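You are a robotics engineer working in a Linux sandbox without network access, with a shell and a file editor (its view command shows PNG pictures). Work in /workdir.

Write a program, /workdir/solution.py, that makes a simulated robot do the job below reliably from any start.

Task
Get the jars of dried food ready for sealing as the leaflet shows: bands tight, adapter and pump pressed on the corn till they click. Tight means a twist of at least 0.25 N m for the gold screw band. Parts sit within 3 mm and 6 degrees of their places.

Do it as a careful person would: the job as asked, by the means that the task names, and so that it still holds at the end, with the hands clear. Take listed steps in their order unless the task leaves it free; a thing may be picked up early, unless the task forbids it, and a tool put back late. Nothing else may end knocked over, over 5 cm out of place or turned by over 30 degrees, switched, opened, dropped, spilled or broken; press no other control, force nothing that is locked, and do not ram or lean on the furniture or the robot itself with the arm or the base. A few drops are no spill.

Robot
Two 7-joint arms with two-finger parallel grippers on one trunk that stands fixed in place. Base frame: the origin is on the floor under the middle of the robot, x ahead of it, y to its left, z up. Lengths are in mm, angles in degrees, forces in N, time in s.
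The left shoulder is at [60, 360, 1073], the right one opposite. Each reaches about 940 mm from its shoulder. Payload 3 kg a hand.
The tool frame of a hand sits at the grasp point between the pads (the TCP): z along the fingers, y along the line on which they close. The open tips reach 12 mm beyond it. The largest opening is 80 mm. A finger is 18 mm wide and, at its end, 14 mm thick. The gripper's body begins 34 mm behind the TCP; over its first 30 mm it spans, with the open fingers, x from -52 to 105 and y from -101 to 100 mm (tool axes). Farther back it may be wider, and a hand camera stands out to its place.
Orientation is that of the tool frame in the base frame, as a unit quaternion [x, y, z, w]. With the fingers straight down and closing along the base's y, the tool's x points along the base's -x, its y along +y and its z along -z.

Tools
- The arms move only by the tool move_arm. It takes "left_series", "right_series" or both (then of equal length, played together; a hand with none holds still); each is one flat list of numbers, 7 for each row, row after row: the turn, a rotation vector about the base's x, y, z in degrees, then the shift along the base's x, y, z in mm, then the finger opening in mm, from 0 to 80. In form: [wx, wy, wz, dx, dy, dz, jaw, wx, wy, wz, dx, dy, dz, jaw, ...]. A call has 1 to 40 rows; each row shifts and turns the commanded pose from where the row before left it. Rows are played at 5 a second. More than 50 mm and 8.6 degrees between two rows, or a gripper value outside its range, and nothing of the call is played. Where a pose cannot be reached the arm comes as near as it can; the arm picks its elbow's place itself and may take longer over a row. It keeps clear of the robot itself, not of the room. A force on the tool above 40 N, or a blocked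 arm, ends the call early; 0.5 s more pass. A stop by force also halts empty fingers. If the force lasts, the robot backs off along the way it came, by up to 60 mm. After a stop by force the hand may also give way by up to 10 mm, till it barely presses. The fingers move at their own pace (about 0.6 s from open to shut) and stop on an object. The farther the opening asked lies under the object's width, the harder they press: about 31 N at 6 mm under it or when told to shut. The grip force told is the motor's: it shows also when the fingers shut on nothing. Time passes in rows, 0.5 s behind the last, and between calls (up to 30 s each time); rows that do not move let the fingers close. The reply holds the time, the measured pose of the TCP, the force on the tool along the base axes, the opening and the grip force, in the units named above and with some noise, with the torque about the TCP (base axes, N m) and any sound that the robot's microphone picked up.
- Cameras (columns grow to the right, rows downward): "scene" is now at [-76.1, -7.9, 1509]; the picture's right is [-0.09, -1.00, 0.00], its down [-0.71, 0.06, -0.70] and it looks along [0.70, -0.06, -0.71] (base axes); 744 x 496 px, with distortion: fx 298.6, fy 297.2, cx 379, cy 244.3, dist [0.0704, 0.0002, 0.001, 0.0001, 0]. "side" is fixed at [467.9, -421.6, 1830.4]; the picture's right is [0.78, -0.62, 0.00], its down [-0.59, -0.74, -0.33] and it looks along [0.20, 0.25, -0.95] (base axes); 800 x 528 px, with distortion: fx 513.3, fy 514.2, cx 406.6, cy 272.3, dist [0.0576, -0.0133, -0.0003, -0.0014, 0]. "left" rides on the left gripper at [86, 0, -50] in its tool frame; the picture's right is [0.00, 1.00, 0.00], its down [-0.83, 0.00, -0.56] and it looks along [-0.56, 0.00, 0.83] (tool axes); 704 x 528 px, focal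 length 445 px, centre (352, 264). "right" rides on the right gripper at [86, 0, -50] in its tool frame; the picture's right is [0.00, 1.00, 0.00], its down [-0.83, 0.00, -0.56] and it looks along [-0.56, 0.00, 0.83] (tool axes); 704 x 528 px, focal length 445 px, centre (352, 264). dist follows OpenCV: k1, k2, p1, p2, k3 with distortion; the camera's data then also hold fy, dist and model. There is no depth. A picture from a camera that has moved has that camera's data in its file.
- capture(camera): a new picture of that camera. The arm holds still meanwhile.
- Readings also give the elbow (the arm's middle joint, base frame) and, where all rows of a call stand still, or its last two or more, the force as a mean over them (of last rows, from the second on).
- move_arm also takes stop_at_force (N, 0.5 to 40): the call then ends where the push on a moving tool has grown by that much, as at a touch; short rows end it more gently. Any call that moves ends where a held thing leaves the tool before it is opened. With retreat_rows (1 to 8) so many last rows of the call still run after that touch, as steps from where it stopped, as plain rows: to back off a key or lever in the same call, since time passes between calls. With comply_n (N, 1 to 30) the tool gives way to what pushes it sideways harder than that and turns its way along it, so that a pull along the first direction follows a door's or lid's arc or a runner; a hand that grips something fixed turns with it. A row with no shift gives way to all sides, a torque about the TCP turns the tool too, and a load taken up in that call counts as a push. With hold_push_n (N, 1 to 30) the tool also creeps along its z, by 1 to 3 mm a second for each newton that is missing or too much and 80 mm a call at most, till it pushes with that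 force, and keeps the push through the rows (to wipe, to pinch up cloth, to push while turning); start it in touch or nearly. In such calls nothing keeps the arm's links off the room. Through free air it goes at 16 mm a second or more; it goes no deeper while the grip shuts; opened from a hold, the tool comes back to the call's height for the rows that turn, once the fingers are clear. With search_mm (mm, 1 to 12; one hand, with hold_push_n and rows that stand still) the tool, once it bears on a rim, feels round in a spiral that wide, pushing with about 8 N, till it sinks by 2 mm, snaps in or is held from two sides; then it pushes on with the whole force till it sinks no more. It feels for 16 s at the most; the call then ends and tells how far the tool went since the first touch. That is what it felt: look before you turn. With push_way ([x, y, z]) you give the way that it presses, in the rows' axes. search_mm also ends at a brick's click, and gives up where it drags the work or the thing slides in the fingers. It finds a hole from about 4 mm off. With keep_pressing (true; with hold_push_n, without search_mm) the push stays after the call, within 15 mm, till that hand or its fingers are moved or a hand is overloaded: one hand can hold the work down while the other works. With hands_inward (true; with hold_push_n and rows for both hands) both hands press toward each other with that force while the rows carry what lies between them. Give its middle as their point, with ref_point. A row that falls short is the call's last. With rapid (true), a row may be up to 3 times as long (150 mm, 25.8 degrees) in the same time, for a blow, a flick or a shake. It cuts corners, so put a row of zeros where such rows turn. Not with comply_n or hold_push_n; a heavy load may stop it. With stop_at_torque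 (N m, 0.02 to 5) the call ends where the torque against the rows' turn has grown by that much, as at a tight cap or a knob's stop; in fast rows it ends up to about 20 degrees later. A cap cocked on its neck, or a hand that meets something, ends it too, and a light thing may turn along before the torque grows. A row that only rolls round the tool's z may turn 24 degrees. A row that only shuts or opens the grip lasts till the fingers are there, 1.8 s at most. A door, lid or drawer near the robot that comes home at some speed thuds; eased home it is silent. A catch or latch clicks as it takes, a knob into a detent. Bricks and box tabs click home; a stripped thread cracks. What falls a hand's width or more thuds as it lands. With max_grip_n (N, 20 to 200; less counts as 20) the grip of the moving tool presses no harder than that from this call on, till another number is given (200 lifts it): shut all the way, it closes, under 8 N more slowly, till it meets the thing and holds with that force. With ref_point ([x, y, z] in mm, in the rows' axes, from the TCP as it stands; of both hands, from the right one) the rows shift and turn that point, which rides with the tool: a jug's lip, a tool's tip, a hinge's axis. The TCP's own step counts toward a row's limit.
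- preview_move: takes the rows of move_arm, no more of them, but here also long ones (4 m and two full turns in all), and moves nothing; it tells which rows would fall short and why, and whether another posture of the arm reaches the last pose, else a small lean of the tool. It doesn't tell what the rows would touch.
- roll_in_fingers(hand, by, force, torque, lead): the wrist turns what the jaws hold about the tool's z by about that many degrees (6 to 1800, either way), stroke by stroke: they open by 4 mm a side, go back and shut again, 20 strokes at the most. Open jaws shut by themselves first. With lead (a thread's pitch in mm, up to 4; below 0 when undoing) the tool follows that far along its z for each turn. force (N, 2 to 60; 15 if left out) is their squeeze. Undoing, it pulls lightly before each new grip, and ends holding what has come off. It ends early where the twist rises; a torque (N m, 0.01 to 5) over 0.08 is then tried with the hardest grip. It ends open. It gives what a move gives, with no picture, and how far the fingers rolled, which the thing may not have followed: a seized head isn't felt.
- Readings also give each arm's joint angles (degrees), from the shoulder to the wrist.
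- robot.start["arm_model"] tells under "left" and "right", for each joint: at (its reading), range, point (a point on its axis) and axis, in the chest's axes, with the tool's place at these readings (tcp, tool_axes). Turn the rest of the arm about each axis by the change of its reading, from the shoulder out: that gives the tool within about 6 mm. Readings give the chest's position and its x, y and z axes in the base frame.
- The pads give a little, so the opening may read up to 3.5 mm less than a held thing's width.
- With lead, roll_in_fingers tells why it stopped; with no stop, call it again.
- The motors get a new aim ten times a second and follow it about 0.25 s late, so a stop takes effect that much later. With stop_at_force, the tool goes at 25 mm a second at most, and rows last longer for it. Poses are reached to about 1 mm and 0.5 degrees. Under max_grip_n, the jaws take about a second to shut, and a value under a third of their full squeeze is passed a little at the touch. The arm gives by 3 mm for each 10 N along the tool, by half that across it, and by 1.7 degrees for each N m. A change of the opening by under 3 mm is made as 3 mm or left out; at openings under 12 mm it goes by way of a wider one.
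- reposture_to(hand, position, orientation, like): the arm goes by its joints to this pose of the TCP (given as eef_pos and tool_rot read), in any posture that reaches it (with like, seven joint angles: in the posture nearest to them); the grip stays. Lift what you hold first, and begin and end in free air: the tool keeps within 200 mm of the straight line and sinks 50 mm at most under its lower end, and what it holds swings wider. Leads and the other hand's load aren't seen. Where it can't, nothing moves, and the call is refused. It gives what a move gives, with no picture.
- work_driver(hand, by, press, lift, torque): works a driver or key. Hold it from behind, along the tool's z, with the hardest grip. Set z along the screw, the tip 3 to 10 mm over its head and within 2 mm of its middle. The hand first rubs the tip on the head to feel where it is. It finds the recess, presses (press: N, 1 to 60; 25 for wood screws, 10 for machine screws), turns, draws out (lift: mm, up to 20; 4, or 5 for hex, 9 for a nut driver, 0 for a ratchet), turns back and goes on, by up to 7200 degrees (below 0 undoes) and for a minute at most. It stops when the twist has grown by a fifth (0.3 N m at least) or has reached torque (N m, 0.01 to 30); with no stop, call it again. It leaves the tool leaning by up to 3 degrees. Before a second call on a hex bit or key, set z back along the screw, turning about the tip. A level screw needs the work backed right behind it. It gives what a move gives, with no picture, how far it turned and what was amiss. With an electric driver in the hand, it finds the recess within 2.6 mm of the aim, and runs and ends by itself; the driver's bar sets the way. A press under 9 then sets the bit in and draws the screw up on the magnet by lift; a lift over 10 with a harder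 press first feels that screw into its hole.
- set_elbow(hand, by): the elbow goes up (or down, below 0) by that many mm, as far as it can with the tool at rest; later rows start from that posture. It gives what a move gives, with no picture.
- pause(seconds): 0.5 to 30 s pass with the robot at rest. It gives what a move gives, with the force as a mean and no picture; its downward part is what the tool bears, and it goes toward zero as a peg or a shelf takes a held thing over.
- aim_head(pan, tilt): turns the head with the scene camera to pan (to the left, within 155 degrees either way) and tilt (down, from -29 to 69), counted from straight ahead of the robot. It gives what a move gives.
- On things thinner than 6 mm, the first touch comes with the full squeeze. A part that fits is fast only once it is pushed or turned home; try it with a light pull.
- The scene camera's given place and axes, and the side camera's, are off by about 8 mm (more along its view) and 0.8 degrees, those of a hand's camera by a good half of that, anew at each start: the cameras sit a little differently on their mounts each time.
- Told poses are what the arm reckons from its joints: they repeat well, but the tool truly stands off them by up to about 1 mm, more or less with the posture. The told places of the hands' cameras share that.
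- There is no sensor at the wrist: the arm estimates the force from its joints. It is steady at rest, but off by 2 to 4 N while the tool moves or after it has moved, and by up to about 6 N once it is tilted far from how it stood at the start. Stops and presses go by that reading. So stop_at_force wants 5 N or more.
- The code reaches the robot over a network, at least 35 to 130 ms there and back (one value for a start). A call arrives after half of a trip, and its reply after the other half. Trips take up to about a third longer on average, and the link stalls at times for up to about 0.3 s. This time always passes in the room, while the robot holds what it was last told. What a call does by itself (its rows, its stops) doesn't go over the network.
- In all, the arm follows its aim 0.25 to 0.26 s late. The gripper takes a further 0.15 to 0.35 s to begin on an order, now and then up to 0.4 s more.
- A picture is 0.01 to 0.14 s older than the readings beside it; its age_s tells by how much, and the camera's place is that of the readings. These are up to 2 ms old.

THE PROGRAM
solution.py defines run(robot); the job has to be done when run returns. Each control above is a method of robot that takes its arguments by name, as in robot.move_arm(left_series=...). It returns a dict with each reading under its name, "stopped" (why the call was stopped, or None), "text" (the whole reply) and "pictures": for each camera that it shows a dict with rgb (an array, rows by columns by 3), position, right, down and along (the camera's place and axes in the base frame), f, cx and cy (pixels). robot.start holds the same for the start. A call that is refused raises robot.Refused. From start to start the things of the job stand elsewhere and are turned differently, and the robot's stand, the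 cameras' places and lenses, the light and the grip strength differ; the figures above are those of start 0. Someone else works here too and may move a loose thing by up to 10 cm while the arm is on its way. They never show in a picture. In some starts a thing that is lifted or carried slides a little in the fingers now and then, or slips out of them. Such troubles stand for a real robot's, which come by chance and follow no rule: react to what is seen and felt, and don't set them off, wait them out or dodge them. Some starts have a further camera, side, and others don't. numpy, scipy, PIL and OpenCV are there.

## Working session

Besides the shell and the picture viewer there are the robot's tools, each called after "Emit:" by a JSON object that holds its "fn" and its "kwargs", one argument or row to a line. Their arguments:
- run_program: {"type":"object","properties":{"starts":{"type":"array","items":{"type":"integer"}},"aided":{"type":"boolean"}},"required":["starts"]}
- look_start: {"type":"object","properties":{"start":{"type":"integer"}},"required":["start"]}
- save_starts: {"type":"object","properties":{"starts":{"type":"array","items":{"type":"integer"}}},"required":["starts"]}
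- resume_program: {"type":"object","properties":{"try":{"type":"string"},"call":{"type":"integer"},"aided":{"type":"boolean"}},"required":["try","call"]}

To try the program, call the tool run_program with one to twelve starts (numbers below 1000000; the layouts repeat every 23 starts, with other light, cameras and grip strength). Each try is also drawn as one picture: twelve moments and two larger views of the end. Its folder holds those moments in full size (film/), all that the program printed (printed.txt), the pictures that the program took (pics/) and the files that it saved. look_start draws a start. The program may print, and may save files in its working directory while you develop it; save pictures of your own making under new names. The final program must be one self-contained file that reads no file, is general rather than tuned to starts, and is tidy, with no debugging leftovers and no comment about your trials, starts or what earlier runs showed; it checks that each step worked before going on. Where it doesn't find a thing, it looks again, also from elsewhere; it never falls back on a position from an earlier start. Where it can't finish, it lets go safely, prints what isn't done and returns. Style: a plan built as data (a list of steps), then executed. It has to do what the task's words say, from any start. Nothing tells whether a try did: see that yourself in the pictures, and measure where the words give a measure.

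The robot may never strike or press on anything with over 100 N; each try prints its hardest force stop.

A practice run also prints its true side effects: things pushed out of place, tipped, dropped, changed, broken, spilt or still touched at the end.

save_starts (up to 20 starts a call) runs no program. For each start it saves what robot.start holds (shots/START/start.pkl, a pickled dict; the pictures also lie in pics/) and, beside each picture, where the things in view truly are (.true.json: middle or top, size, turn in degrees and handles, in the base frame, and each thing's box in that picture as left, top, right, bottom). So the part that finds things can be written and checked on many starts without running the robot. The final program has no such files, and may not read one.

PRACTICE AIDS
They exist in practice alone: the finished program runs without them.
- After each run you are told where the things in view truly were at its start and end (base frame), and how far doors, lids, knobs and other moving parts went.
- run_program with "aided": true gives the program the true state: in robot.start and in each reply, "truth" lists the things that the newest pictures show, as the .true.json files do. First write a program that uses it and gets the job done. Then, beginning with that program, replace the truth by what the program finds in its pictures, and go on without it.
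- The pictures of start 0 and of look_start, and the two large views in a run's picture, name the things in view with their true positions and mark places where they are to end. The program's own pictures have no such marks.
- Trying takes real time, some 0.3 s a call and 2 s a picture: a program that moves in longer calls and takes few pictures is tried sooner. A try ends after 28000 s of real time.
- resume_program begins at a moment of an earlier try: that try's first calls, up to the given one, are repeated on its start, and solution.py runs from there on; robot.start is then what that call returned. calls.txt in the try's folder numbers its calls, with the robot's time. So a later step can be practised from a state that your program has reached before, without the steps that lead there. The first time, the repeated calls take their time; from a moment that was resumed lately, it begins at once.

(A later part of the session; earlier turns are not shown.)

```bash
cd /workdir/dev; ls; wc -l p1.py p2.py p3.py p4.py
```

```text
a.png
b.png
bak042
base0.py
base1.py
det.pkl
dr.py
ds.py
e.py
e1.py
e2.py
e3.py
e4.py
e5.py
e6.py
e7.py
e8.py
ed.py
ev.py
fl.pkl
fl.py
fl2.py
ik.py
leaf.png
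lg.sh
lk.py
m2.py
mk.py
mont.py
p1.py
p2.py
p3.py
p4.py
pb.py
pl.py
se.py
side0.png
side12.png
side18.png
side6.png
t.py
t1.py
t10.py
t11.py
t12.py
t13.py
t14.py
t15.py
t16.py
t17.py
t18.py
t19.py
t2.py
t3.py
t4.py
t5.py
t6.py
t7.py
t8.py
t9.py
tail.py
tile.py
tr.py
ty.py
u.py
v0.py
x1.py
x2.py
x3.py
x4.py
x5.py
x6.py
x7.py
x8.py
  661 p1.py
  312 p2.py
  231 p3.py
  560 p4.py
 1764 total
```

```bash
cd /workdir/dev; sed -n 1,420p p4.py
```

```text
# ---------------------------------------------------------------------------------------------
# The job
# ---------------------------------------------------------------------------------------------

TWIST = 0.35            # N m: what counts as tight, with room for the error of the reading
MOST_TWIST = 0.75       # N m: where a turn ends, to spare the thread
PRESS_FITS = ("adapter", "pump")


class Job:
    """The robot at the table: one method for each kind of step."""

    def __init__(self, robot):
        self.left, self.right = self.arms = Arm(robot, "left"), Arm(robot, "right")
        self.scene = Scene()
        self.tray_homes = {}
        self.vantage = 0    # grows as a step keeps failing: close looks are then taken from elsewhere

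    # -- getting about

    def park(self, arm):
        middle = self.scene.holder.middle[1] if self.scene.holder else -70
        home = arm.upright(np.array([530, middle + 440 * arm.side, TABLE + 300]))
        if np.linalg.norm(arm.pose.position - home.position) > 30:
            arm.travel(home, self.scene.ceiling())
        if abs(arm.joints[2]) > 30 and not arm.load:
            arm.raise_elbow()

    def go(self, arm, goal):
        """Takes an arm to a pose, with the other one out of its way."""
        self.park(self.left if arm is self.right else self.right)
        if abs(arm.joints[2]) > 45 and not arm.load:
            self.park(arm)
        arm.travel(goal, self.scene.ceiling())

    def look_at(self, arm, target, distance):
        self.go(arm, arm.viewpoint(target, distance))
        return arm.look()

    # -- getting to know the table

    def find_holder(self):
        for x, y in ((720, -60), (650, -220), (650, 120), (850, -60)):
            holder, match = find_holder(self.look_at(self.right, np.array([x, y, TABLE]), 400))
            if match > 0.45:
                self.scene.set_holder(holder)
                return
        raise Trouble("the holder is not to be seen")

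    def calibrate(self, name):
        """Finds out how a hand's camera sits, by rolling the hand over a ring."""
        arm = getattr(self, name)
        rings = [ring_of(self.scene.holder, food).at(18.5) for food in FOODS]
        ring = min(rings, key=lambda top: apart(top, arm.shoulder))
        stations = [(ring, 110, roll) for roll in (-120, 0, 120)]
        stations += [(np.mean(rings, axis=0), 200, roll) for roll in (120, 0, -120)]
        views = []
        for station in stations:
            self.go(arm, arm.pointing(*station))
            views.append(arm.look())
        arm.cast = colour_cast([view.picture for view in views])
        mount, holder, count, error = calibrate(views, self.scene.holder)
        if count < 8 or error > 0.8:
            raise Trouble("the rings do not fit together")
        arm.mount = mount
        self.scene.set_holder(holder)

    def survey(self, arm, thorough):
        """Looks over an arm's half of the table for its tray and the loose parts."""
        scene = self.scene
        middle = scene.holder.middle[1]

        def spot(x, y):
            return np.array([x, middle + arm.side * y, TABLE])

        ahead = bearing(spot(730, 290) - arm.shoulder)
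        poses = [watching(spot(730, 290), 400, attitude(ahead + yaw * arm.side, -10))
                 for yaw in (95, 0, -95)]
        spots = [(610, 290)] + thorough * [(600, 100), (820, 100), (820, 360), (600, 400)]
        views = []
        for pose in poses + [arm.viewpoint(spot(x, y), 380) for x, y in spots]:
            self.go(arm, pose)
            views.append(arm.look())
        for view in views:
            view.hide(*(thing.skin() for thing in scene.placed()))

        def half(step, z):
            across = middle + 320 * arm.side + np.arange(-340, 340, step)
            return grid(np.arange(400, 1060, step), across, z)

        def on_this_side(thing):
            return (thing.middle[1] - middle) * arm.side > 0

        tray, match = find_tray(views, half(2, TABLE + TRAY_RIM))
        if match > 0.45:
            scene.trays = [other for other in scene.trays if not on_this_side(other)] + [tray]
        if not any(map(on_this_side, scene.trays)):
            raise Trouble(f"the {arm.name} tray is not to be seen")
        scene.loose = [thing for thing in scene.loose if not on_this_side(thing)]
        floors = scene.floor(half(5, 0).reshape(-1, 3))
        for thing in filter(on_this_side, find_parts(views, (*HOLDS, "stand"), floors)):
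            scene.note(thing)

    def locate_holder(self, arm):
        """Measures the holder's pose anew."""
        scene = self.scene
        middle = scene.holder.middle
        for x, y in ((0, 0), (-70, 60), (40, -60)):
            view = self.look_at(arm, middle + [x, y * arm.side, 0], 380)
            guess = find_holder(view)[0]
            seats = {food: sight(view, scene.seat(food).over(ring_of(guess, food).foot))
                     for food in FOODS}
            seats = {food: seat for food, seat in seats.items() if seat}
            if len(seats) > 2:
                scene.set_holder(holder_under(seats))
                return
        raise Trouble("the holder is not to be seen")

    def census(self):
        held = [arm.load for arm in self.arms if arm.load]
        return Counter(thing.kind for thing in self.scene.loose + self.scene.placed() + held)

    def take_stock(self):
        """Looks for the loose parts with the hands that are free; harder if some are missing."""
        for thorough in (False, True):
            for arm in self.arms:
                if not arm.load:
                    self.survey(arm, thorough)
            missing = PARTS - self.census()
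            if not missing:
                return
        print("Not to be seen: " + ", ".join(missing.elements()))

    def recover(self):
        """After a trouble: lets go of what is not to be carried, and finds everything anew."""
        for arm in self.arms:
            if not arm.load and arm.jaw == 0:
                arm.set_jaws(min(arm.width + 15, OPEN))
        if len(self.scene.trays) == 2:
            self.locate_holder(self.left if self.right.load else self.right)
            self.take_stock()

    def draw_holder_near(self):
        """Pinches the walls of the two nearest rings together and slides the holder, if need be."""
        arm, scene = self.right, self.scene
        shift = plan_pull(scene, *self.arms)
        if np.linalg.norm(shift) < 12:
            return

        def pinch(first, second):
            return arm.across((first.at(16) + second.at(16)) / 2, second.foot - first.foot)

        rings = sorted((ring_of(scene.holder, food) for food in FOODS), key=lambda r: r.foot[0])[:2]
        arm.jaw = 64
        self.go(arm, pinch(*rings).backed(1.5 * HOVER))
        view = arm.look()
        rings = [sight(view, ring) for ring in rings]
        if not all(rings):
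            raise Trouble("the holder is no longer where it was")
        arm.grip(pinch(*rings), 41.5)
        arm.move(arm.aim.shifted(shift), stride=10)
        arm.release(64)
        self.locate_holder(arm)

    # -- fetching

    def take(self, grasp):
        if not grasp.arm:
            raise Trouble("there is no way to take the part")
        arm, hold = grasp.arm, HOLDS[grasp.thing.kind]
        arm.jaw = hold.opening
        self.go(arm, grasp.pose.backed(HOVER + 20 * self.vantage))
        thing = sight(arm.look(), grasp.thing)
        if not thing:
            raise Trouble("the part is no longer where it was")
        load = grasp.pose.holding(grasp.thing)
        pose = pose_for(load, thing, grasp.pose.rotation)
        try:
            arm.grip(pose, hold.width, hold.squeeze)
        except Trouble:
            self.scene.snags.append(fingertips(pose, hold.opening))
            raise
        arm.load = load
        self.scene.loose = [other for other in self.scene.loose if other is not grasp.thing]

    def choose(self, kind, food):
        """A grasp of a part for a stack. If need be, things are first moved to make it possible."""
        scene = self.scene
        for limit in 2 * [AWKWARD] + 5 * [np.inf]:
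            things = [thing for thing in scene.loose if thing.kind == kind]
            if not things:
                raise Trouble(f"no {kind} is to be seen")
            grasp = plan_grasp(scene, self.arms, things, scene.place(kind, food))
            if grasp.cost < limit:
                return grasp
            if not self.relay(things[0], food) and not grasp.arm and not self.roll_near(things[0]):
                break
        raise Trouble(f"the {kind} is out of reach")

    def roll_near(self, pump):
        """Rolls a pump that lies too far off a little nearer, under the edge of the fingertips.
        A tray that is in its way is drawn back first."""
        arm = min(self.arms, key=lambda arm: apart(arm.shoulder, pump.foot))
        if pump.kind != "pump" or pump.axis[2] > 0.3 or arm.slack(arm.upright(pump.middle)) > 0:
            return False
        way, radius = unit(np.cross(pump.axis, UP)), pump.shape.radius
        way *= np.sign(way @ (arm.shoulder - pump.foot))
        tray = self.scene.tray_near(arm.shoulder)
        in_the_way = tray.distance(pump.middle + 55 * way) < 0 < tray.distance(pump.middle)
        if in_the_way and arm not in self.tray_homes:
            self.tray_homes[arm] = tray.middle
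            self.slide_tray(arm, tray.middle - [80, 0, 0])
            return True
        track = [pump.at(58) + radius * ((angle + np.sin(angle)) * way + np.cos(angle) * UP)
                 for angle in np.linspace(-0.4, 0.5, 13)]
        stroke = max(([Pose(point - rotation @ FINGER_EDGE, rotation) for point in track]
                      for rotation in (attitude(bearing(way), -lean) for lean in range(20, 50, 5))),
                     key=lambda poses: min(map(arm.slack, poses[4:])))
        stroke = [pose for pose in stroke if arm.slack(pose) > -4]
        if not stroke:
            return False
        arm.jaw = 0
        self.go(arm, stroke[0].shifted(8 * UP))
        arm.feel(5, stroke[0].shifted(-4 * UP))
        offset = arm.aim.position - stroke[0].position - UP
        arm.play([pose.shifted(offset) for pose in stroke], stop_at_force=20)
        arm.move(arm.aim.backed(20), stride=4)
        arm.release(OPEN)
        self.survey(arm, False)
        return True

    def slide_tray(self, arm, goal):
        """Drags the tray on an arm's side to a place, under the fingertips."""
        for _ in range(3):
            middle = self.scene.tray_near(arm.shoulder).middle
            if apart(middle, goal) < 15:
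                return
            touch = arm.upright(at_height(middle, TABLE + TRAY + 12))
            arm.jaw = 50
            self.go(arm, touch.backed(25))
            arm.feel(6, touch.backed(-2))
            arm.push(12, [arm.aim] * 3 + arm.path(arm.aim, arm.aim.shifted(goal - middle), 5))
            arm.release(OPEN)
            self.survey(arm, False)
        raise Trouble("the tray does not slide")

    def return_trays(self):
        for arm, home in self.tray_homes.items():
            self.slide_tray(arm, home)

    def relay(self, thing, food):
        """Moves a part that lies awkwardly to a free spot, or else a part that is in its way."""
        for part in sorted(self.scene.loose, key=lambda part: apart(part.middle, thing.middle)):
            if part.kind in HOLDS and apart(part.middle, thing.middle) < 150:
                grasp, spot = plan_relay(self.scene, self.arms, part, food)
                if grasp.arm:
                    self.take(grasp)
                    self.set_aside(grasp.arm, [spot])
                    return True
        return False

    def fetch(self, kind, food):
        """Gets a part into a hand that can set it on a stack. Returns that hand's plan."""
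        if not any(arm.load for arm in self.arms):
            self.take(self.choose(kind, food))
        site = Site(self.scene, self.scene.place(kind, food))
        plan = cheapest(site.approach(arm, arm.load) for arm in self.arms
                        if arm.load and arm.load.kind == kind)
        if not plan.arm:
            self.stand_back()
            raise Trouble(f"the {kind} could not be seated as it was held")
        return plan

    def set_aside(self, arm, spots):
        """Sets a load down at one of these spots; from a little higher if the fingers need that."""
        for rise in (0, 5, 10):
            plan = cheapest(Site(self.scene, spot.over(spot.foot, rise)).approach(arm, arm.load)
                            for spot in spots)
            if plan.arm:
                self.go(arm, plan.pose.shifted(15 * UP))
                arm.feel(6, plan.pose.shifted(-(2 + rise) * UP))
                self.scene.loose.append(plan.thing.over(plan.thing.foot, -rise))
                arm.release(HOLDS[plan.thing.kind].opening)
                return
        raise Trouble(f"there is no room to set the {arm.load.kind} down")

    def bring(self, kind, food):
        """Brings a part to just over its seat. Returns the arm and the tool's pose at the end."""
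        hold = HOLDS[kind]
        plan = self.fetch(kind, food)
        arm = plan.arm
        aside = max((peeking(plan.pose, kind, by) for by in (60, -60)), key=arm.slack)
        for peek in (peeking(plan.pose, kind), aside):
            self.go(arm, peek)
            view = arm.look()
            arm.find_load(view)
            if sight(view, self.scene.seat(food)):
                break
        self.find_seat(view, food)
        pose = pose_for(arm.load, self.scene.place(kind, food), plan.pose.rotation)
        arm.move(pose.shifted(hold.peek[1] * UP), pose.shifted((hold.entry + 6) * UP), stride=25)
        return arm, pose

    def leave(self, arm, food, opening):
        self.scene.stacks[food].append(self.scene.place(arm.load.kind, food))
        arm.release(opening)

    # -- looking at a stack

    def handier_arm(self, food):
        """The right arm, unless the left one is at the stack and can work on it upright."""
        top = self.scene.place("lid", food).at(HOVER + 25)
        at_ease = self.left.slack(self.left.upright(top)) > 10
        return self.left if at_ease and apart(self.left.pose.position, top) < 60 else self.right

    def look_down(self, arm, food):
        top = self.scene.seat(food).top
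        if np.linalg.norm(arm.pose.to_tool(top) - HOVER * UP) > 35 or arm.jaw < 30:
            arm.jaw = OPEN
            self.go(arm, arm.pointing(top, HOVER + 10, 40 * self.vantage * (-1) ** self.vantage))
        return arm.look()

    def find_seat(self, view, food):
        """Measures where a stack stands. Returns its top part as the picture shows it."""
        seat = sight(view, self.scene.seat(food))
        if not seat:
            raise Trouble(f"the {self.scene.seat(food).kind} is not where it should be")
        self.scene.set_stack(food, seat.middle)
        return seat

    def find_on(self, kind, food):
        """A part on a stack, as a close look shows it; None if it does not."""
        view, place = self.look_down(self.right, food), self.scene.place(kind, food)
        return sight_band(view, place) if kind == "band" else sight(view, place, 13)

    def is_on(self, kind, food):
        """Whether an earlier attempt has left this part on the stack. Where there seem to be too
        many or too few of its kind, it may have fallen off or on, and a look decides."""
        stack, surplus = self.scene.stacks[food], self.census()[kind] - PARTS[kind]
        if stack[-1].kind == kind:
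            if surplus > 0 and not self.find_on(kind, food):
                stack.pop()
        elif surplus < 0 and kind not in PRESS_FITS and self.find_on(kind, food):
            stack.append(self.scene.place(kind, food))
        return stack[-1].kind == kind

    # -- the leaflet's steps

    def lower(self, kind, food):
        arm, pose = self.bring(kind, food)
        arm.probe(pose.shifted(-3 * UP), 3 + 0.75 * HOLDS[kind].entry, 1.5)
        self.leave(arm, food, OPEN)
        return arm, pose

    def stand_jar(self, food):
        arm = self.right if self.is_on(food, food) else self.lower(food, food)[0]
        self.find_seat(self.look_down(arm, food), food)

    def lay_absorber(self, food):
        """The fingers do not fit into a jar beside an absorber. So they let go of it at the rim,
        and then draw it to the middle under their tips."""
        if not self.is_on("absorber", food):
            arm, pose = self.bring("absorber", food)
            tips = pose.to_base(corners(finger_boxes(arm.width)))[..., 2].min()
            arm.feel(7, pose.shifted((self.scene.seat(food).at(99)[2] - tips) * UP))
            self.leave(arm, food, arm.width + 4.5)
        arm = self.handier_arm(food)
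        for tolerance in (0.9, 0.9, 1.1, 1.4, 1.8, 2.2):
            view = self.look_down(arm, food)
            jar = self.find_seat(view, food)
            absorber = sight(view, self.scene.place("absorber", food), 13)
            if not absorber:
                raise Trouble("the absorber is not to be seen in the jar")
            way = at_height(jar.foot - absorber.foot, 0)
            if np.linalg.norm(way) < tolerance:
                return
            touch = arm.upright(absorber.at(28) + 0.3 * way)
            arm.set_jaws(0)
            arm.move(touch.backed(20))
            arm.feel(5, touch.backed(-3))
            if arm.pose.position[2] < touch.position[2] + 5:
                goal = arm.aim.shifted(way + 0.5 * unit(way))
                arm.push(4, [arm.aim] * 2 + arm.path(arm.aim, goal, 1.5))
            arm.move(arm.aim.backed(40))
        raise Trouble("the absorber does not stay in the middle")

    def lay_lid(self, food):
        """A lid that clings to a pad is stripped off on the jar's rim. One that lies off the
        middle is squeezed into line with the jar's neck, till that no longer moves it."""
        arm, hold = self.right, HOLDS["lid"]
        if not self.is_on("lid", food):
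            arm, pose = self.lower("lid", food)
            if not sight(arm.look(), self.scene.seat(food)):
                arm.set_jaws(hold.width + 7)
                arm.feel(20, pose.shifted(-12 * UP))
                arm.release(OPEN)
        place = self.scene.seat(food)
        middles = [place.foot]
        for _ in range(4):
            lid = sight(self.look_down(arm, food), place)
            if not lid:
                raise Trouble("the lid is not to be seen on the jar")
            if any(apart(lid.foot, middle) < 1.8 for middle in middles):
                return
            arm = self.handier_arm(food)
            squeeze = arm.across(place.at(8), lid.foot - place.foot)
            self.go(arm, squeeze.backed(20))
            arm.grip(squeeze, hold.width, hold.squeeze)
            arm.release(OPEN)
            middles.append(lid.foot)
        raise Trouble("the lid does not stay in the middle")

    def set_band(self, food):
        """A band is let go as soon as it is over the lid, so that it drops on the thread without
        jolting the jar. One that tips in the fingers has caught on the lid with its high side:
        it is eased that way and levelled."""
        arm, pose = self.bring("band", food)
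        arm.probe(pose.shifted(10 * UP), 2, 0.8)
```

```bash
cd /workdir/dev; sed -n 420,560p p4.py
```

```text
        arm.probe(pose.shifted(10 * UP), 2, 0.8)
        for _ in range(4):
            arm.find_load(arm.look())
            band = arm.pose.carrying(arm.load)
            if band.tilt < 3.5:
                self.leave(arm, food, OPEN)
                return
            eased = arm.aim.shifted(UP - 1.2 * unit(at_height(band.axis, 0)))
            level = eased.turned(swing(band.axis, UP), band.middle).shifted(-UP)
            if np.linalg.norm(turn_between(pose.rotation, level.rotation)) > 18:
                break
            arm.feel(8, eased, level)
        raise Trouble("the band catches on the lid")

    def run_band_down(self, food):
        """Gets a band on its thread, and turns it lightly till it is home. One that is cocked or
        rests on the lid is taken off again."""
        scene, turned = self.scene, False
        for _ in range(7):
            if not self.is_on("band", food):
                self.set_band(food)
            band, place = self.find_on("band", food), scene.place("band", food)
            if not band:
                raise Trouble("the band is not to be seen on the jar")
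            rise = band.middle[2] - place.middle[2]
            if band.tilt > COCKED / 3 or rise > 2.5 * THREAD:
                self.take(plan_grasp(scene, [self.right], [band], place))
                scene.stacks[food].pop()
            elif rise > THREAD / 2 or not turned:
                self.twist(place.over(band.middle, rise), 270, 8)
                turned = True
            else:
                scene.set_stack(food, band.middle)
                return
        raise Trouble("the band does not take the thread")

    def screw_band(self, food):
        """For the last of the way the jar is pressed down and braced against its ring, or it
        would turn along too soon."""
        self.run_band_down(food)
        arm, band = self.right, self.scene.seat(food)
        if not any(self.twist(band, 30, 24, brace) > TWIST for brace in (8, 9, 10, 12, 14)):
            raise Trouble("the band does not get tight")
        top = arm.upright(band.at(29))
        arm.set_jaws(56)
        arm.move(top.backed(2 * THREAD))
        arm.feel(8, top.backed(-3))
        proud = arm.pose.position[2] - top.position[2]
        arm.move(top.backed(HOVER))
        if proud > THREAD / 2:
            self.twist(band, -100, 24, 8)
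            raise Trouble("the band jammed before it was home")

    def twist(self, band, angle, force, brace=0):
        """Presses a band down and turns it clockwise. Returns the twist that it took in the end."""
        arm = self.right
        start = arm.upright(band.at(13), angle / 2)
        arm.jaw = OPEN
        arm.move(start.backed(HOVER))
        arm.grip(start, HOLDS["band"].width)
        idle = arm.torque[2]
        strokes = [start] * 7 + [start.turned(-share * angle * UP, start.position)
                                 for share in np.linspace(0, 1, 6 + abs(angle) // 10)]
        inward = unit(at_height(self.scene.holder.middle - band.foot, 0))
        twist = arm.push(force, strokes, brace * inward, stop_at_torque=MOST_TWIST)
        arm.set_jaws(OPEN)
        idle = (idle + arm.torque[2]) / 2
        arm.move(arm.aim.backed(HOVER), stride=20)
        return twist - idle

    def press_on(self, kind, food):
        if self.is_on(kind, food):
            self.find_seat(self.look_down(self.right, food), food)
            return
        arm, pose = self.bring(kind, food)
        arm.heard = ""
        arm.probe(pose.shifted((HOLDS[kind].entry - 7) * UP), 3, 1.8)
        for force in (20, 25, 30, 30):
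            if "snap" not in arm.heard:
                arm.push(force)
        if "snap" not in arm.heard:
            raise Trouble(f"the {kind} did not click")
        self.leave(arm, food, HOLDS[kind].opening)
        self.find_seat(arm.look(), food)

    def stand_back(self):
        """Sets down what a hand still holds, and takes both hands clear."""
        for arm in self.arms:
            if arm.load:
                self.set_aside(arm, free_spots(self.scene, arm.pose.carrying(arm.load)))
            self.park(arm)


@dataclass(frozen=True)
class Step:
    title: str
    action: object
    arguments: tuple = ()


ATTEMPTS = 8
PLAN = [
    Step("find the holder", Job.find_holder),
    Step("calibrate the right camera", Job.calibrate, ("right",)),
    Step("calibrate the left camera", Job.calibrate, ("left",)),
    Step("look over the trays", Job.take_stock),
    Step("bring the holder within reach", Job.draw_holder_near),
    *[Step(f"stand the {food} in the holder", Job.stand_jar, (food,)) for food in FOODS],
    *[Step(f"lay an absorber on the {food}", Job.lay_absorber, (food,)) for food in FOODS],
    *[Step(f"lay a lid on the {food}", Job.lay_lid, (food,)) for food in FOODS],
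    *[Step(f"screw a band on the {food}", Job.screw_band, (food,))
      for food in FOODS if food != "corn"],
    Step("press the adapter on the corn", Job.press_on, ("adapter", "corn")),
    Step("press the pump into the adapter", Job.press_on, ("pump", "corn")),
    Step("push the trays back", Job.return_trays),
    Step("take the hands clear", Job.stand_back),
]


def attempt(job, step, refused):
    """Carries out a step, several times if need be. Tells whether it worked."""
    for number in range(ATTEMPTS):
        job.vantage = number // 2
        try:
            if number:
                job.recover()
            step.action(job, *step.arguments)
            return True
        except (Trouble, refused) as trouble:
            print(f"{step.title}: {trouble}")
    return False


def run(robot):
    job = Job(robot)
    for number, step in enumerate(PLAN):
        if not attempt(job, step, robot.Refused):
            attempt(job, PLAN[-1], robot.Refused)
            print("Not done: " + "; ".join(undone.title for undone in PLAN[number:-1] or [step]))
            return
    print("The jars are ready for sealing.")
```

```bash
cd /workdir/dev; cat p2.py
```

```text
# ---------------------------------------------------------------------------------------------
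# Moving
# ---------------------------------------------------------------------------------------------

OPEN = 80.0                                 # the jaws' widest opening
FULL_SQUEEZE = 200                          # as a limit of the grip, this lifts it
REACH = 712.0                               # from the shoulder to the middle of the wrist
UPPER_ARM, FOREARM = 326.6, 392.8
WRIST_SPAN = 148.0                          # how far the tool may roll from its middle position
CAMERA = np.array([86.0, 0.0, -50.0])       # the hand camera in the tool's frame
CAMERA_AXIS = np.array([-0.5624, 0.0, 0.8268])
FINGER_EDGE = np.array([-9.0, 0.0, 12.0])   # of the shut fingers' tips, away from the camera
HAND_BODY = np.array([[(-24, -102, -60), (24, 102, -34)], [(-33, -102, -100), (33, 102, -60)],
                      [(-53, -20, -86), (114, 20, -44)], [(-48, -48, -290), (48, 48, -100)]])


class Trouble(Exception):
    """Something did not go as it should."""


def attitude(yaw, pitch=0.0):
    """Fingers down, the camera toward the robot at yaw 0. A negative pitch lifts the camera."""
    return turn([0, 0, yaw]) @ turn([0, 180 - pitch, 0])


def watching(target, distance, rotation):
    """The pose of this orientation in which the camera looks at a target."""
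    return Pose(target - rotation @ (CAMERA + distance * CAMERA_AXIS), rotation)


def swing(start, end):
    """The shortest turn that takes one direction to another."""
    axis = np.cross(start, end)
    angle = np.degrees(np.arctan2(np.linalg.norm(axis), start @ end))
    return angle * (unit(axis) if np.linalg.norm(axis) > 1e-6 else spokes(start, 1)[0])


def lean_of(pose):
    return float(np.linalg.norm(swing(-UP, pose.rotation[:, 2])))


def finger_boxes(opening):
    """The fingers as boxes (low corner, high corner) in the tool's frame."""
    half = opening / 2
    finger = np.array([[(-9, half, -10), (9, half + 14.5, 12)],
                       [(-11, half + 3, -34), (11, half + 27, -10)]])
    return np.concatenate([finger, np.sort(finger * [1, -1, 1], axis=1)])


def fingertips(pose, opening):
    return pose.to_base(np.array([(0, side * (opening / 2 + 7), 12) for side in (1, -1)]))


def hand_boxes(opening):
    return np.concatenate([finger_boxes(opening), HAND_BODY])


def corners(boxes):
    return boxes[:, list(product((0, 1), repeat=3)), [0, 1, 2]]


def clearance(pose, opening, points):
    """How near the hand comes to any of these points."""
    boxes = hand_boxes(opening)
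    local = pose.to_tool(points)[:, None]
    outside = np.maximum(np.maximum(boxes[:, 0] - local, local - boxes[:, 1]), 0)
    return float(np.sqrt((outside ** 2).sum(-1).min(initial=1e4)))


class Arm:
    """One arm with its gripper and camera. aim is the commanded pose, pose the measured one."""

    def __init__(self, robot, name):
        self.robot, self.name = robot, name
        self.side = 1 if name == "left" else -1
        self.shoulder = np.array([60.0, 360.0 * self.side, 1073.0])
        self.mount = np.zeros(6)
        self.cast = colour_cast([robot.start["pictures"][name]])
        self.load = None
        self.heard = ""
        self.read(robot.start)
        self.aim, self.jaw = self.pose, OPEN

    def read(self, reply):
        rotation = Rotation.from_quat(reply[f"{self.name}_tool_rot"]).as_matrix()
        self.pose = Pose(np.array(reply[f"{self.name}_eef_pos"], float), rotation)
        self.joints = list(reply[f"{self.name}_joint angles"])
        self.width = reply[f"{self.name}_gripper_width"]
        self.force = np.array(reply[f"{self.name}_contact_force"], float)
        self.torque = np.array(reply[f"{self.name}_wrist_torque"], float)
        self.stopped = reply["stopped"]
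        self.heard += " ".join(line for line in reply["text"].splitlines() if "heard" in line)

    # -- what it can reach

    def middle_yaw(self, position):
        return bearing(position - self.shoulder) - 45 * self.side

    def posture(self, pose):
        """With the elbow up: the wrist's distance from the shoulder, its bend and its roll."""
        fingers = pose.rotation[:, 2]
        forearm = last_joint = pose.position - 207 * fingers - self.shoulder
        for _ in range(3):
            offset = unit(forearm - (forearm @ fingers) * fingers)
            wrist = last_joint - 88 * offset
            length, ahead = np.linalg.norm(wrist), unit(at_height(wrist, 0))
            cosine = (length ** 2 + FOREARM ** 2 - UPPER_ARM ** 2) / (2 * length * FOREARM)
            dip = 0.21 + np.arccos(min(cosine, 1)) - np.arcsin(wrist[2] / length)
            forearm = np.cos(dip) * ahead - np.sin(dip) * UP
        downward = np.degrees(-fingers @ (np.sin(dip) * ahead + np.cos(dip) * UP))
        sideways = 40 * (fingers[0] * ahead[1] - fingers[1] * ahead[0]) ** 2
        return length, downward + sideways, wrap(bearing(-offset @ pose.rotation) + 45 * self.side)

    def slack(self, pose):
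        """How far this pose is from the arm's limits; below 0 beyond them."""
        length, bend, roll = self.posture(pose)
        return min(REACH - length, 3 * (bend - 8), 2 * (WRIST_SPAN - abs(roll)))

    def wrist(self, pose):
        """The tool's lean as a rotation vector, and its roll from the wrist's middle position."""
        lean = swing(-UP, pose.rotation[:, 2])
        yaw = bearing(-turn(-lean) @ pose.rotation[:, 0])
        roll = self.posture(pose)[2]
        return lean, roll + wrap(yaw - self.middle_yaw(pose.position) - roll)

    def posed(self, position, lean, roll):
        return Pose(position, turn(lean) @ attitude(self.middle_yaw(position) + roll))

    def upright(self, position, roll=0.0):
        return self.posed(position, np.zeros(3), roll)

    def across(self, position, line):
        """The upright pose in which the jaws shut along a line."""
        return self.upright(position, (bearing(line) - self.middle_yaw(position)) % 180 - 90)

    def pointing(self, target, distance, roll):
        """A pose that points the fingers at a target, as upright as the arm's length allows."""
        sideways = unit(np.cross(target - self.shoulder, UP))
        poses = [self.posed(target + distance * turn(lean * sideways) @ UP, lean * sideways, roll)
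                 for lean in range(0, 50, 5)]
        return next((pose for pose in poses if self.slack(pose) > 30), poses[-1])

    def viewpoint(self, target, distance):
        """A pose from which the camera looks down on a target."""
        def cost(pose):
            slant = np.linalg.norm(swing(-UP, pose.rotation @ CAMERA_AXIS))
            outward = pose.rotation[:, 2] @ unit(at_height(target - self.shoulder, 0))
            return (slant + 0.4 * lean_of(pose) + 5 * max(0, 30 - self.slack(pose))
                    + 0.05 * abs(self.wrist(pose)[1]) + 50 * max(0, -outward))

        return min((watching(target, distance, attitude(yaw, pitch))
                    for yaw in range(0, 360, 15) for pitch in (0, -12, -24)), key=cost)

    # -- motion

    def path(self, start, end, stride=35.0, twist=8.0):
        """Poses on the straight way between two poses, turning the way the wrist can."""
        first, last = (np.hstack([pose.position, *self.wrist(pose)]) for pose in (start, end))
        change = last - first
        swung = self.middle_yaw(end.position) - self.middle_yaw(start.position)
        count = max(np.linalg.norm(change[:3]) / stride,
                    (np.linalg.norm(change[3:6]) + abs(change[6] + swung) + abs(swung) / 3) / twist)
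        steps = np.linspace(first, last, int(count) + 2)[1:]
        return [self.posed(step[:3], step[3:6], step[6]) for step in steps]

    def route(self, waypoints, stride):
        legs = zip((self.aim, *waypoints), waypoints)
        return [pose for start, end in legs for pose in self.path(start, end, stride)]

    def play(self, poses, **options):
        """Moves through these poses, one to a row. Tells whether the motion was stopped."""
        for first in range(0, len(poses), 40):
            rows = []
            for pose in poses[first:first + 40]:
                rows += [*turn_between(self.aim.rotation, pose.rotation),
                         *(pose.position - self.aim.position), self.jaw]
                self.aim = pose
            series = {f"{self.name}_series": [float(value) for value in rows]}
            self.read(self.robot.move_arm(**series, **options))
            self.follow_up()
            if self.stopped:
                return True
        return False

    def follow_up(self):
        """Draws the aim toward the measured pose, which scatters a little about the true aim."""
        shift = self.pose.position - self.aim.position
        twist = turn_between(self.aim.rotation, self.pose.rotation)
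        lost = self.stopped or np.linalg.norm(shift) > 1.6 or np.linalg.norm(twist) > 1.2
        share = 1.0 if lost else 0.3
        self.aim = self.aim.turned(share * twist, self.aim.position).shifted(share * shift)

    def move(self, *waypoints, stride=35.0):
        """Moves through free air."""
        stopped = self.play(self.route(waypoints, stride))
        self.check_load()
        if stopped:
            raise Trouble(f"the {self.name} arm was stopped: {self.stopped}")
        if np.linalg.norm(self.pose.position - waypoints[-1].position) > 12:
            raise Trouble(f"the {self.name} arm fell short")

    def feel(self, force, *waypoints):
        """Moves slowly and stops at a touch. Tells whether it touched."""
        touched = self.play(self.route(waypoints, 4.5), stop_at_force=force)
        self.check_load()
        return touched

    def probe(self, goal, short, spacing):
        """Feels its way down to a pose, or at most so far short of it. Where something is in the
        way, it tries at spots round about. Unlike rubbing, this does not shake the work."""
        for number in range(24):
            spot = goal.shifted(0.6 * spacing * np.sqrt(number) * heading(137.5 * number))
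            if number:
                lifted = self.aim.shifted(2 * UP)
                self.move(lifted, spot.raised_to(lifted.position[2]))
            self.feel(6, spot)
            if self.pose.position[2] < goal.position[2] + short:
                return
        raise Trouble(f"the {self.load.kind} does not go down to its seat")

    def push(self, force, poses=None, brace=0 * UP, **options):
        """Presses down, at rest or on the way through these poses, and then eases off.

        Under such a load the arm gives upward and outward, so the rows draw it inward. brace is
        a further shift, made once the push has built up. Returns the last twist on the tool.
        """
        outward = 0.11 * force * unit(at_height(self.aim.position - self.shoulder, 0))
        poses = [pose.shifted(brace * np.clip(row / 6 - 0.5, 0, 1) - outward * min(1, row / 3))
                 for row, pose in enumerate(poses or [self.aim] * 8, 1)]
        if self.play(poses, hold_push_n=force, push_way=[0, 0, -1], **options):
            return options["stop_at_torque"] if "torque" in self.stopped else self.torque[2]
        twist = self.torque[2]
        eased = self.aim.shifted(0.5 * force * UP + 0.85 * (outward - brace))
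        self.play(self.path(self.aim, eased, 3))
        return twist

    def travel(self, goal, ceiling):
        """Goes to a pose with the hand and its load above the ceiling on the way."""
        points = corners(hand_boxes(OPEN)).reshape(-1, 3)
        if self.load:
            points = np.concatenate([points, self.load.skin()])
        hang = max(-(points @ pose.rotation[2]).min()
                   for pose in [self.aim] + self.path(self.aim, goal))
        height = ceiling + hang
        self.move(self.aim.raised_to(height), goal.raised_to(height), goal)

    def raise_elbow(self):
        """Takes the elbow back to straight up. The hand may swing meanwhile."""
        like = [-bearing(self.aim.position - self.shoulder), 0, 0, 120, 0, 60, self.joints[6]]
        self.read(self.robot.reposture_to(
            hand=self.name, position=self.aim.position.tolist(), like=like,
            orientation=Rotation.from_matrix(self.aim.rotation).as_quat().tolist()))
        self.follow_up()

    def set_jaws(self, opening, **options):
        self.jaw = opening
        for _ in range(3):
            before = self.width
            self.play([self.aim] * 2, **options)
            if abs(self.width - opening) < 2 or abs(self.width - before) < 0.6:
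                break

    def grip(self, pose, width, squeeze=FULL_SQUEEZE):
        """Feels its way to a pose and shuts the jaws on something of this width."""
        self.feel(8, pose.backed(-0.8 * pose.to_tool(self.aim.position)[2]), pose)
        if np.linalg.norm(self.pose.position - pose.position) > 3:
            raise Trouble("the fingers met something on their way in")
        opening = self.jaw
        self.set_jaws(0, max_grip_n=squeeze)
        shut = self.width
        if abs(shut - width) > 3:
            self.set_jaws(opening)
            raise Trouble(f"the jaws shut to {shut:.0f} mm instead of {width:.0f} mm")

    def release(self, opening):
        """Lets go and draws the hand back."""
        self.load = None
        self.set_jaws(opening)
        self.move(self.aim.backed(HOVER), stride=20)

    def find_load(self, view):
        """Sees how the load sits between the jaws, and leaves it out of the picture's account.
        Glass shows too many edges to be searched for widely."""
        def fitted(guess):
            return fit(view, guess, (3, 1, 3, 0.3, 4, 0), pose.rotation)

        pose = self.pose
        best = kept = fitted(pose.carrying(self.load))
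        slips = () if kept.kind in FOODS else product((0, -4, 4, -8, 8), (0, -2.5, 2.5))
        for tilt, depth in slips:
            slid = pose.turned(tilt * pose.rotation[:, 1], pose.position)
            guess = slid.shifted(depth * view.axes[2]).carrying(self.load)
            thing = fitted(slide_to_edges(view, guess, 8.5, view.axes[:2] * [[0.2], [0.6]]))
            if thing.edges > max(best.edges, kept.edges + 0.12):
                best = thing
        if best.edges > 0.5:
            self.load = pose.holding(best)
        view.hide(pose.carrying(self.load).skin())

    def check_load(self):
        if self.load and self.width < HOLDS[self.load.kind].width - 6:
            kind, self.load = self.load.kind, None
            raise Trouble(f"the {kind} slipped out of the fingers")

    def look(self):
        """A picture from the hand's camera, with the fingers left out of account."""
        picture = self.robot.capture(camera=self.name)["pictures"][self.name]
        view = View(picture, self.mount, self.cast)
        view.hide(*self.pose.to_base(corners(finger_boxes(self.width) + np.array([[-1], [1]]))))
        return view
```

```bash
cd /workdir/dev; cat x8.py; grep -n "def sight_band" -A32 p1.py; grep -n "COCKED" p*.py; cat ed.py mk.py
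```

```text
ATTEMPTS=2
def note(food):
    T=SPY.r.capture(camera='right').get('truth') or []
    j=[t for t in T if t['name'].endswith('dried '+food)][0]
    o={t['name'].split()[-1][:3]:t for t in T if t is not j and apart(t['centre'],j['centre'])<20}
    return complex(*np.subtract(o['abs']['centre'],j['centre'])[:2])*np.exp(-1j*np.radians(j['yaw'])),o.get('ban')
def experiment(job):
    food='beets'; arm=job.right; last=note(food)[0]; R=[]; probe=Arm.probe; fl=Arm.find_load; S={}
    def pr(a,goal,*r):
        n=SPY.n; S['t']=[]; probe(a,goal.shifted(S['e']*unit(at_height(goal.rotation[:,0],0))),*r); S['n']=(SPY.n-n+1)//2
    def f(a,v): fl(a,v); S.setdefault('t',[]).append('%.0f'%a.pose.carrying(a.load).tilt)
    Arm.probe=pr; Arm.find_load=f
    for k in range(24):
        S['e']=(0,.7,-.7)[k%3]; log('TRIAL',k)
        try: job.set_band(food)
        except Trouble as t: print(S['e'],'FAIL',t,S['t'],end=' | '); last=note(food)[0]; continue
        b,band=note(food); print('%+.0f n%d t%s a%.0f'%(S['e'],S['n'],'>'.join(S['t']),abs(b-last))+(' Z%d/%d'%(band['centre'][2],band['tilt']) if band['centre'][2]!=856 else ''),end=' | ')
        place=job.scene.place('band',food)
        if band['centre'][2]>858:
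            job.take(plan_grasp(job.scene,[arm],[job.find_on('band',food)],place))
        else:
            arm.move(arm.upright(place.at(40))); arm.move(arm.upright(place.at(13.8+4.8))); arm.set_jaws(0); arm.load=load_for('band',0,9,5)
            back=arm.aim.turned(24*UP,place.foot); arm.move(back.shifted(UP)); arm.feel(12,back.shifted(17*UP))
        job.scene.stacks[food].pop(); last=note(food)[0]
PLAN[5:]=[s for s in PLAN[5:17] if 'beets' in s.title]+[Step('screw a band on the beets',experiment)]
504:def sight_band(view, place):
505-    """A band on a jar, whether it is home, on the thread, on the lid or cocked; else None."""
506-    level = [fit(view, slide_to_edges(view, place.over(place.foot, THREAD * step), 5))
507-             for step in range(4)]
508-    tilted = [Thing("band", place.at(2 * THREAD), turn(COCKED * way) @ UP) for way in spokes(UP, 16)]
509-    cocked = [fit(view, slide_to_edges(view, band, 5), (30, 30, 0, 3, 3, 10)) for band in tilted]
510-    best = max(level + cocked, key=lambda band: band.edges)
511-    return best if best.edges >= SEEN else None
512-
513-
514-def end_match(view, pump):
515-    """How well the picture shows the pump's two ends, which tell the way it points."""
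516-    points, normals = outline(view, pump)
517-    ends = abs((points - pump.foot) @ pump.axis - 58) > 38
518-    strength = edge_strength(view, view.project(points[ends]), normals[ends])
519-    return (strength / (strength + 2)).mean()
520-
521-
522-def right_way_round(views, thing):
523-    """A lying pump looks much the same from either end: this tries both."""
524-    if thing.kind != "pump" or thing.axis[2] > 0.5:
525-        return thing
526-    return max(thing, replace(thing, foot=thing.at(117), axis=-thing.axis), key=lambda pump: sum(
527-        end_match(view, fit(view, slide_to_edges(view, pump, 3))) for view in views))
528-
529-
530-def resting_poses(kind):
531-    """The ways a part may rest: the height of its middle over the floor, and its axis."""
532-    shape = SHAPES[kind]
533-    poses = [(shape.height / 2, UP)]
534-    if kind == "lid":
535-        poses += [(shape.height / 2 + LID_STAND, UP)]
536-    if kind == "pump":
p1.py:28:COCKED = 18.0           # the tilt of a band that hangs on the lid's edge
p1.py:508:    tilted = [Thing("band", place.at(2 * THREAD), turn(COCKED * way) @ UP) for way in spokes(UP, 16)]
p4.py:445:            if band.tilt > COCKED / 3 or rise > 2.5 * THREAD:
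def sub(f,a,b,count=1):
    f='/workdir/dev/'+f; p=open(f).read(); assert a in p,(f,a[:60]); open(f,'w').write(p.replace(a,b) if count==0 else p.replace(a,b,count))
def between(f,a,z,b):
    """replaces from a up to (not including) z"""
    f='/workdir/dev/'+f; p=open(f).read(); i=p.index(a); j=p.index(z,i+1) if z else len(p); open(f,'w').write(p[:i]+b+p[j:])
import sys,json,argparse
a=argparse.ArgumentParser(); a.add_argument('run',nargs='?'); a.add_argument('title',nargs='?'); a.add_argument('--stop'); a.add_argument('--extra'); a.add_argument('--final',action='store_true'); a=a.parse_args()
D='/workdir/dev/'; s=''.join(open(D+f'p{i}.py').read() for i in (1,2,3,4))
if not a.final:
    r=a.run and [d for d in map(json.loads,open(f'/workdir/runs/{a.run}/steps.jsonl')) if a.title in d['title']][0]
    if r: print('resume at call',r['call'],r['title'])
    s+=open(D+'tail.py').read()+f'\nRESUME={r!r}\nSTOP={a.stop!r}\n'+(open(D+a.extra).read() if a.extra else '')
compile(s,'s','exec'); open('/workdir/solution.py','w').write(s)
```

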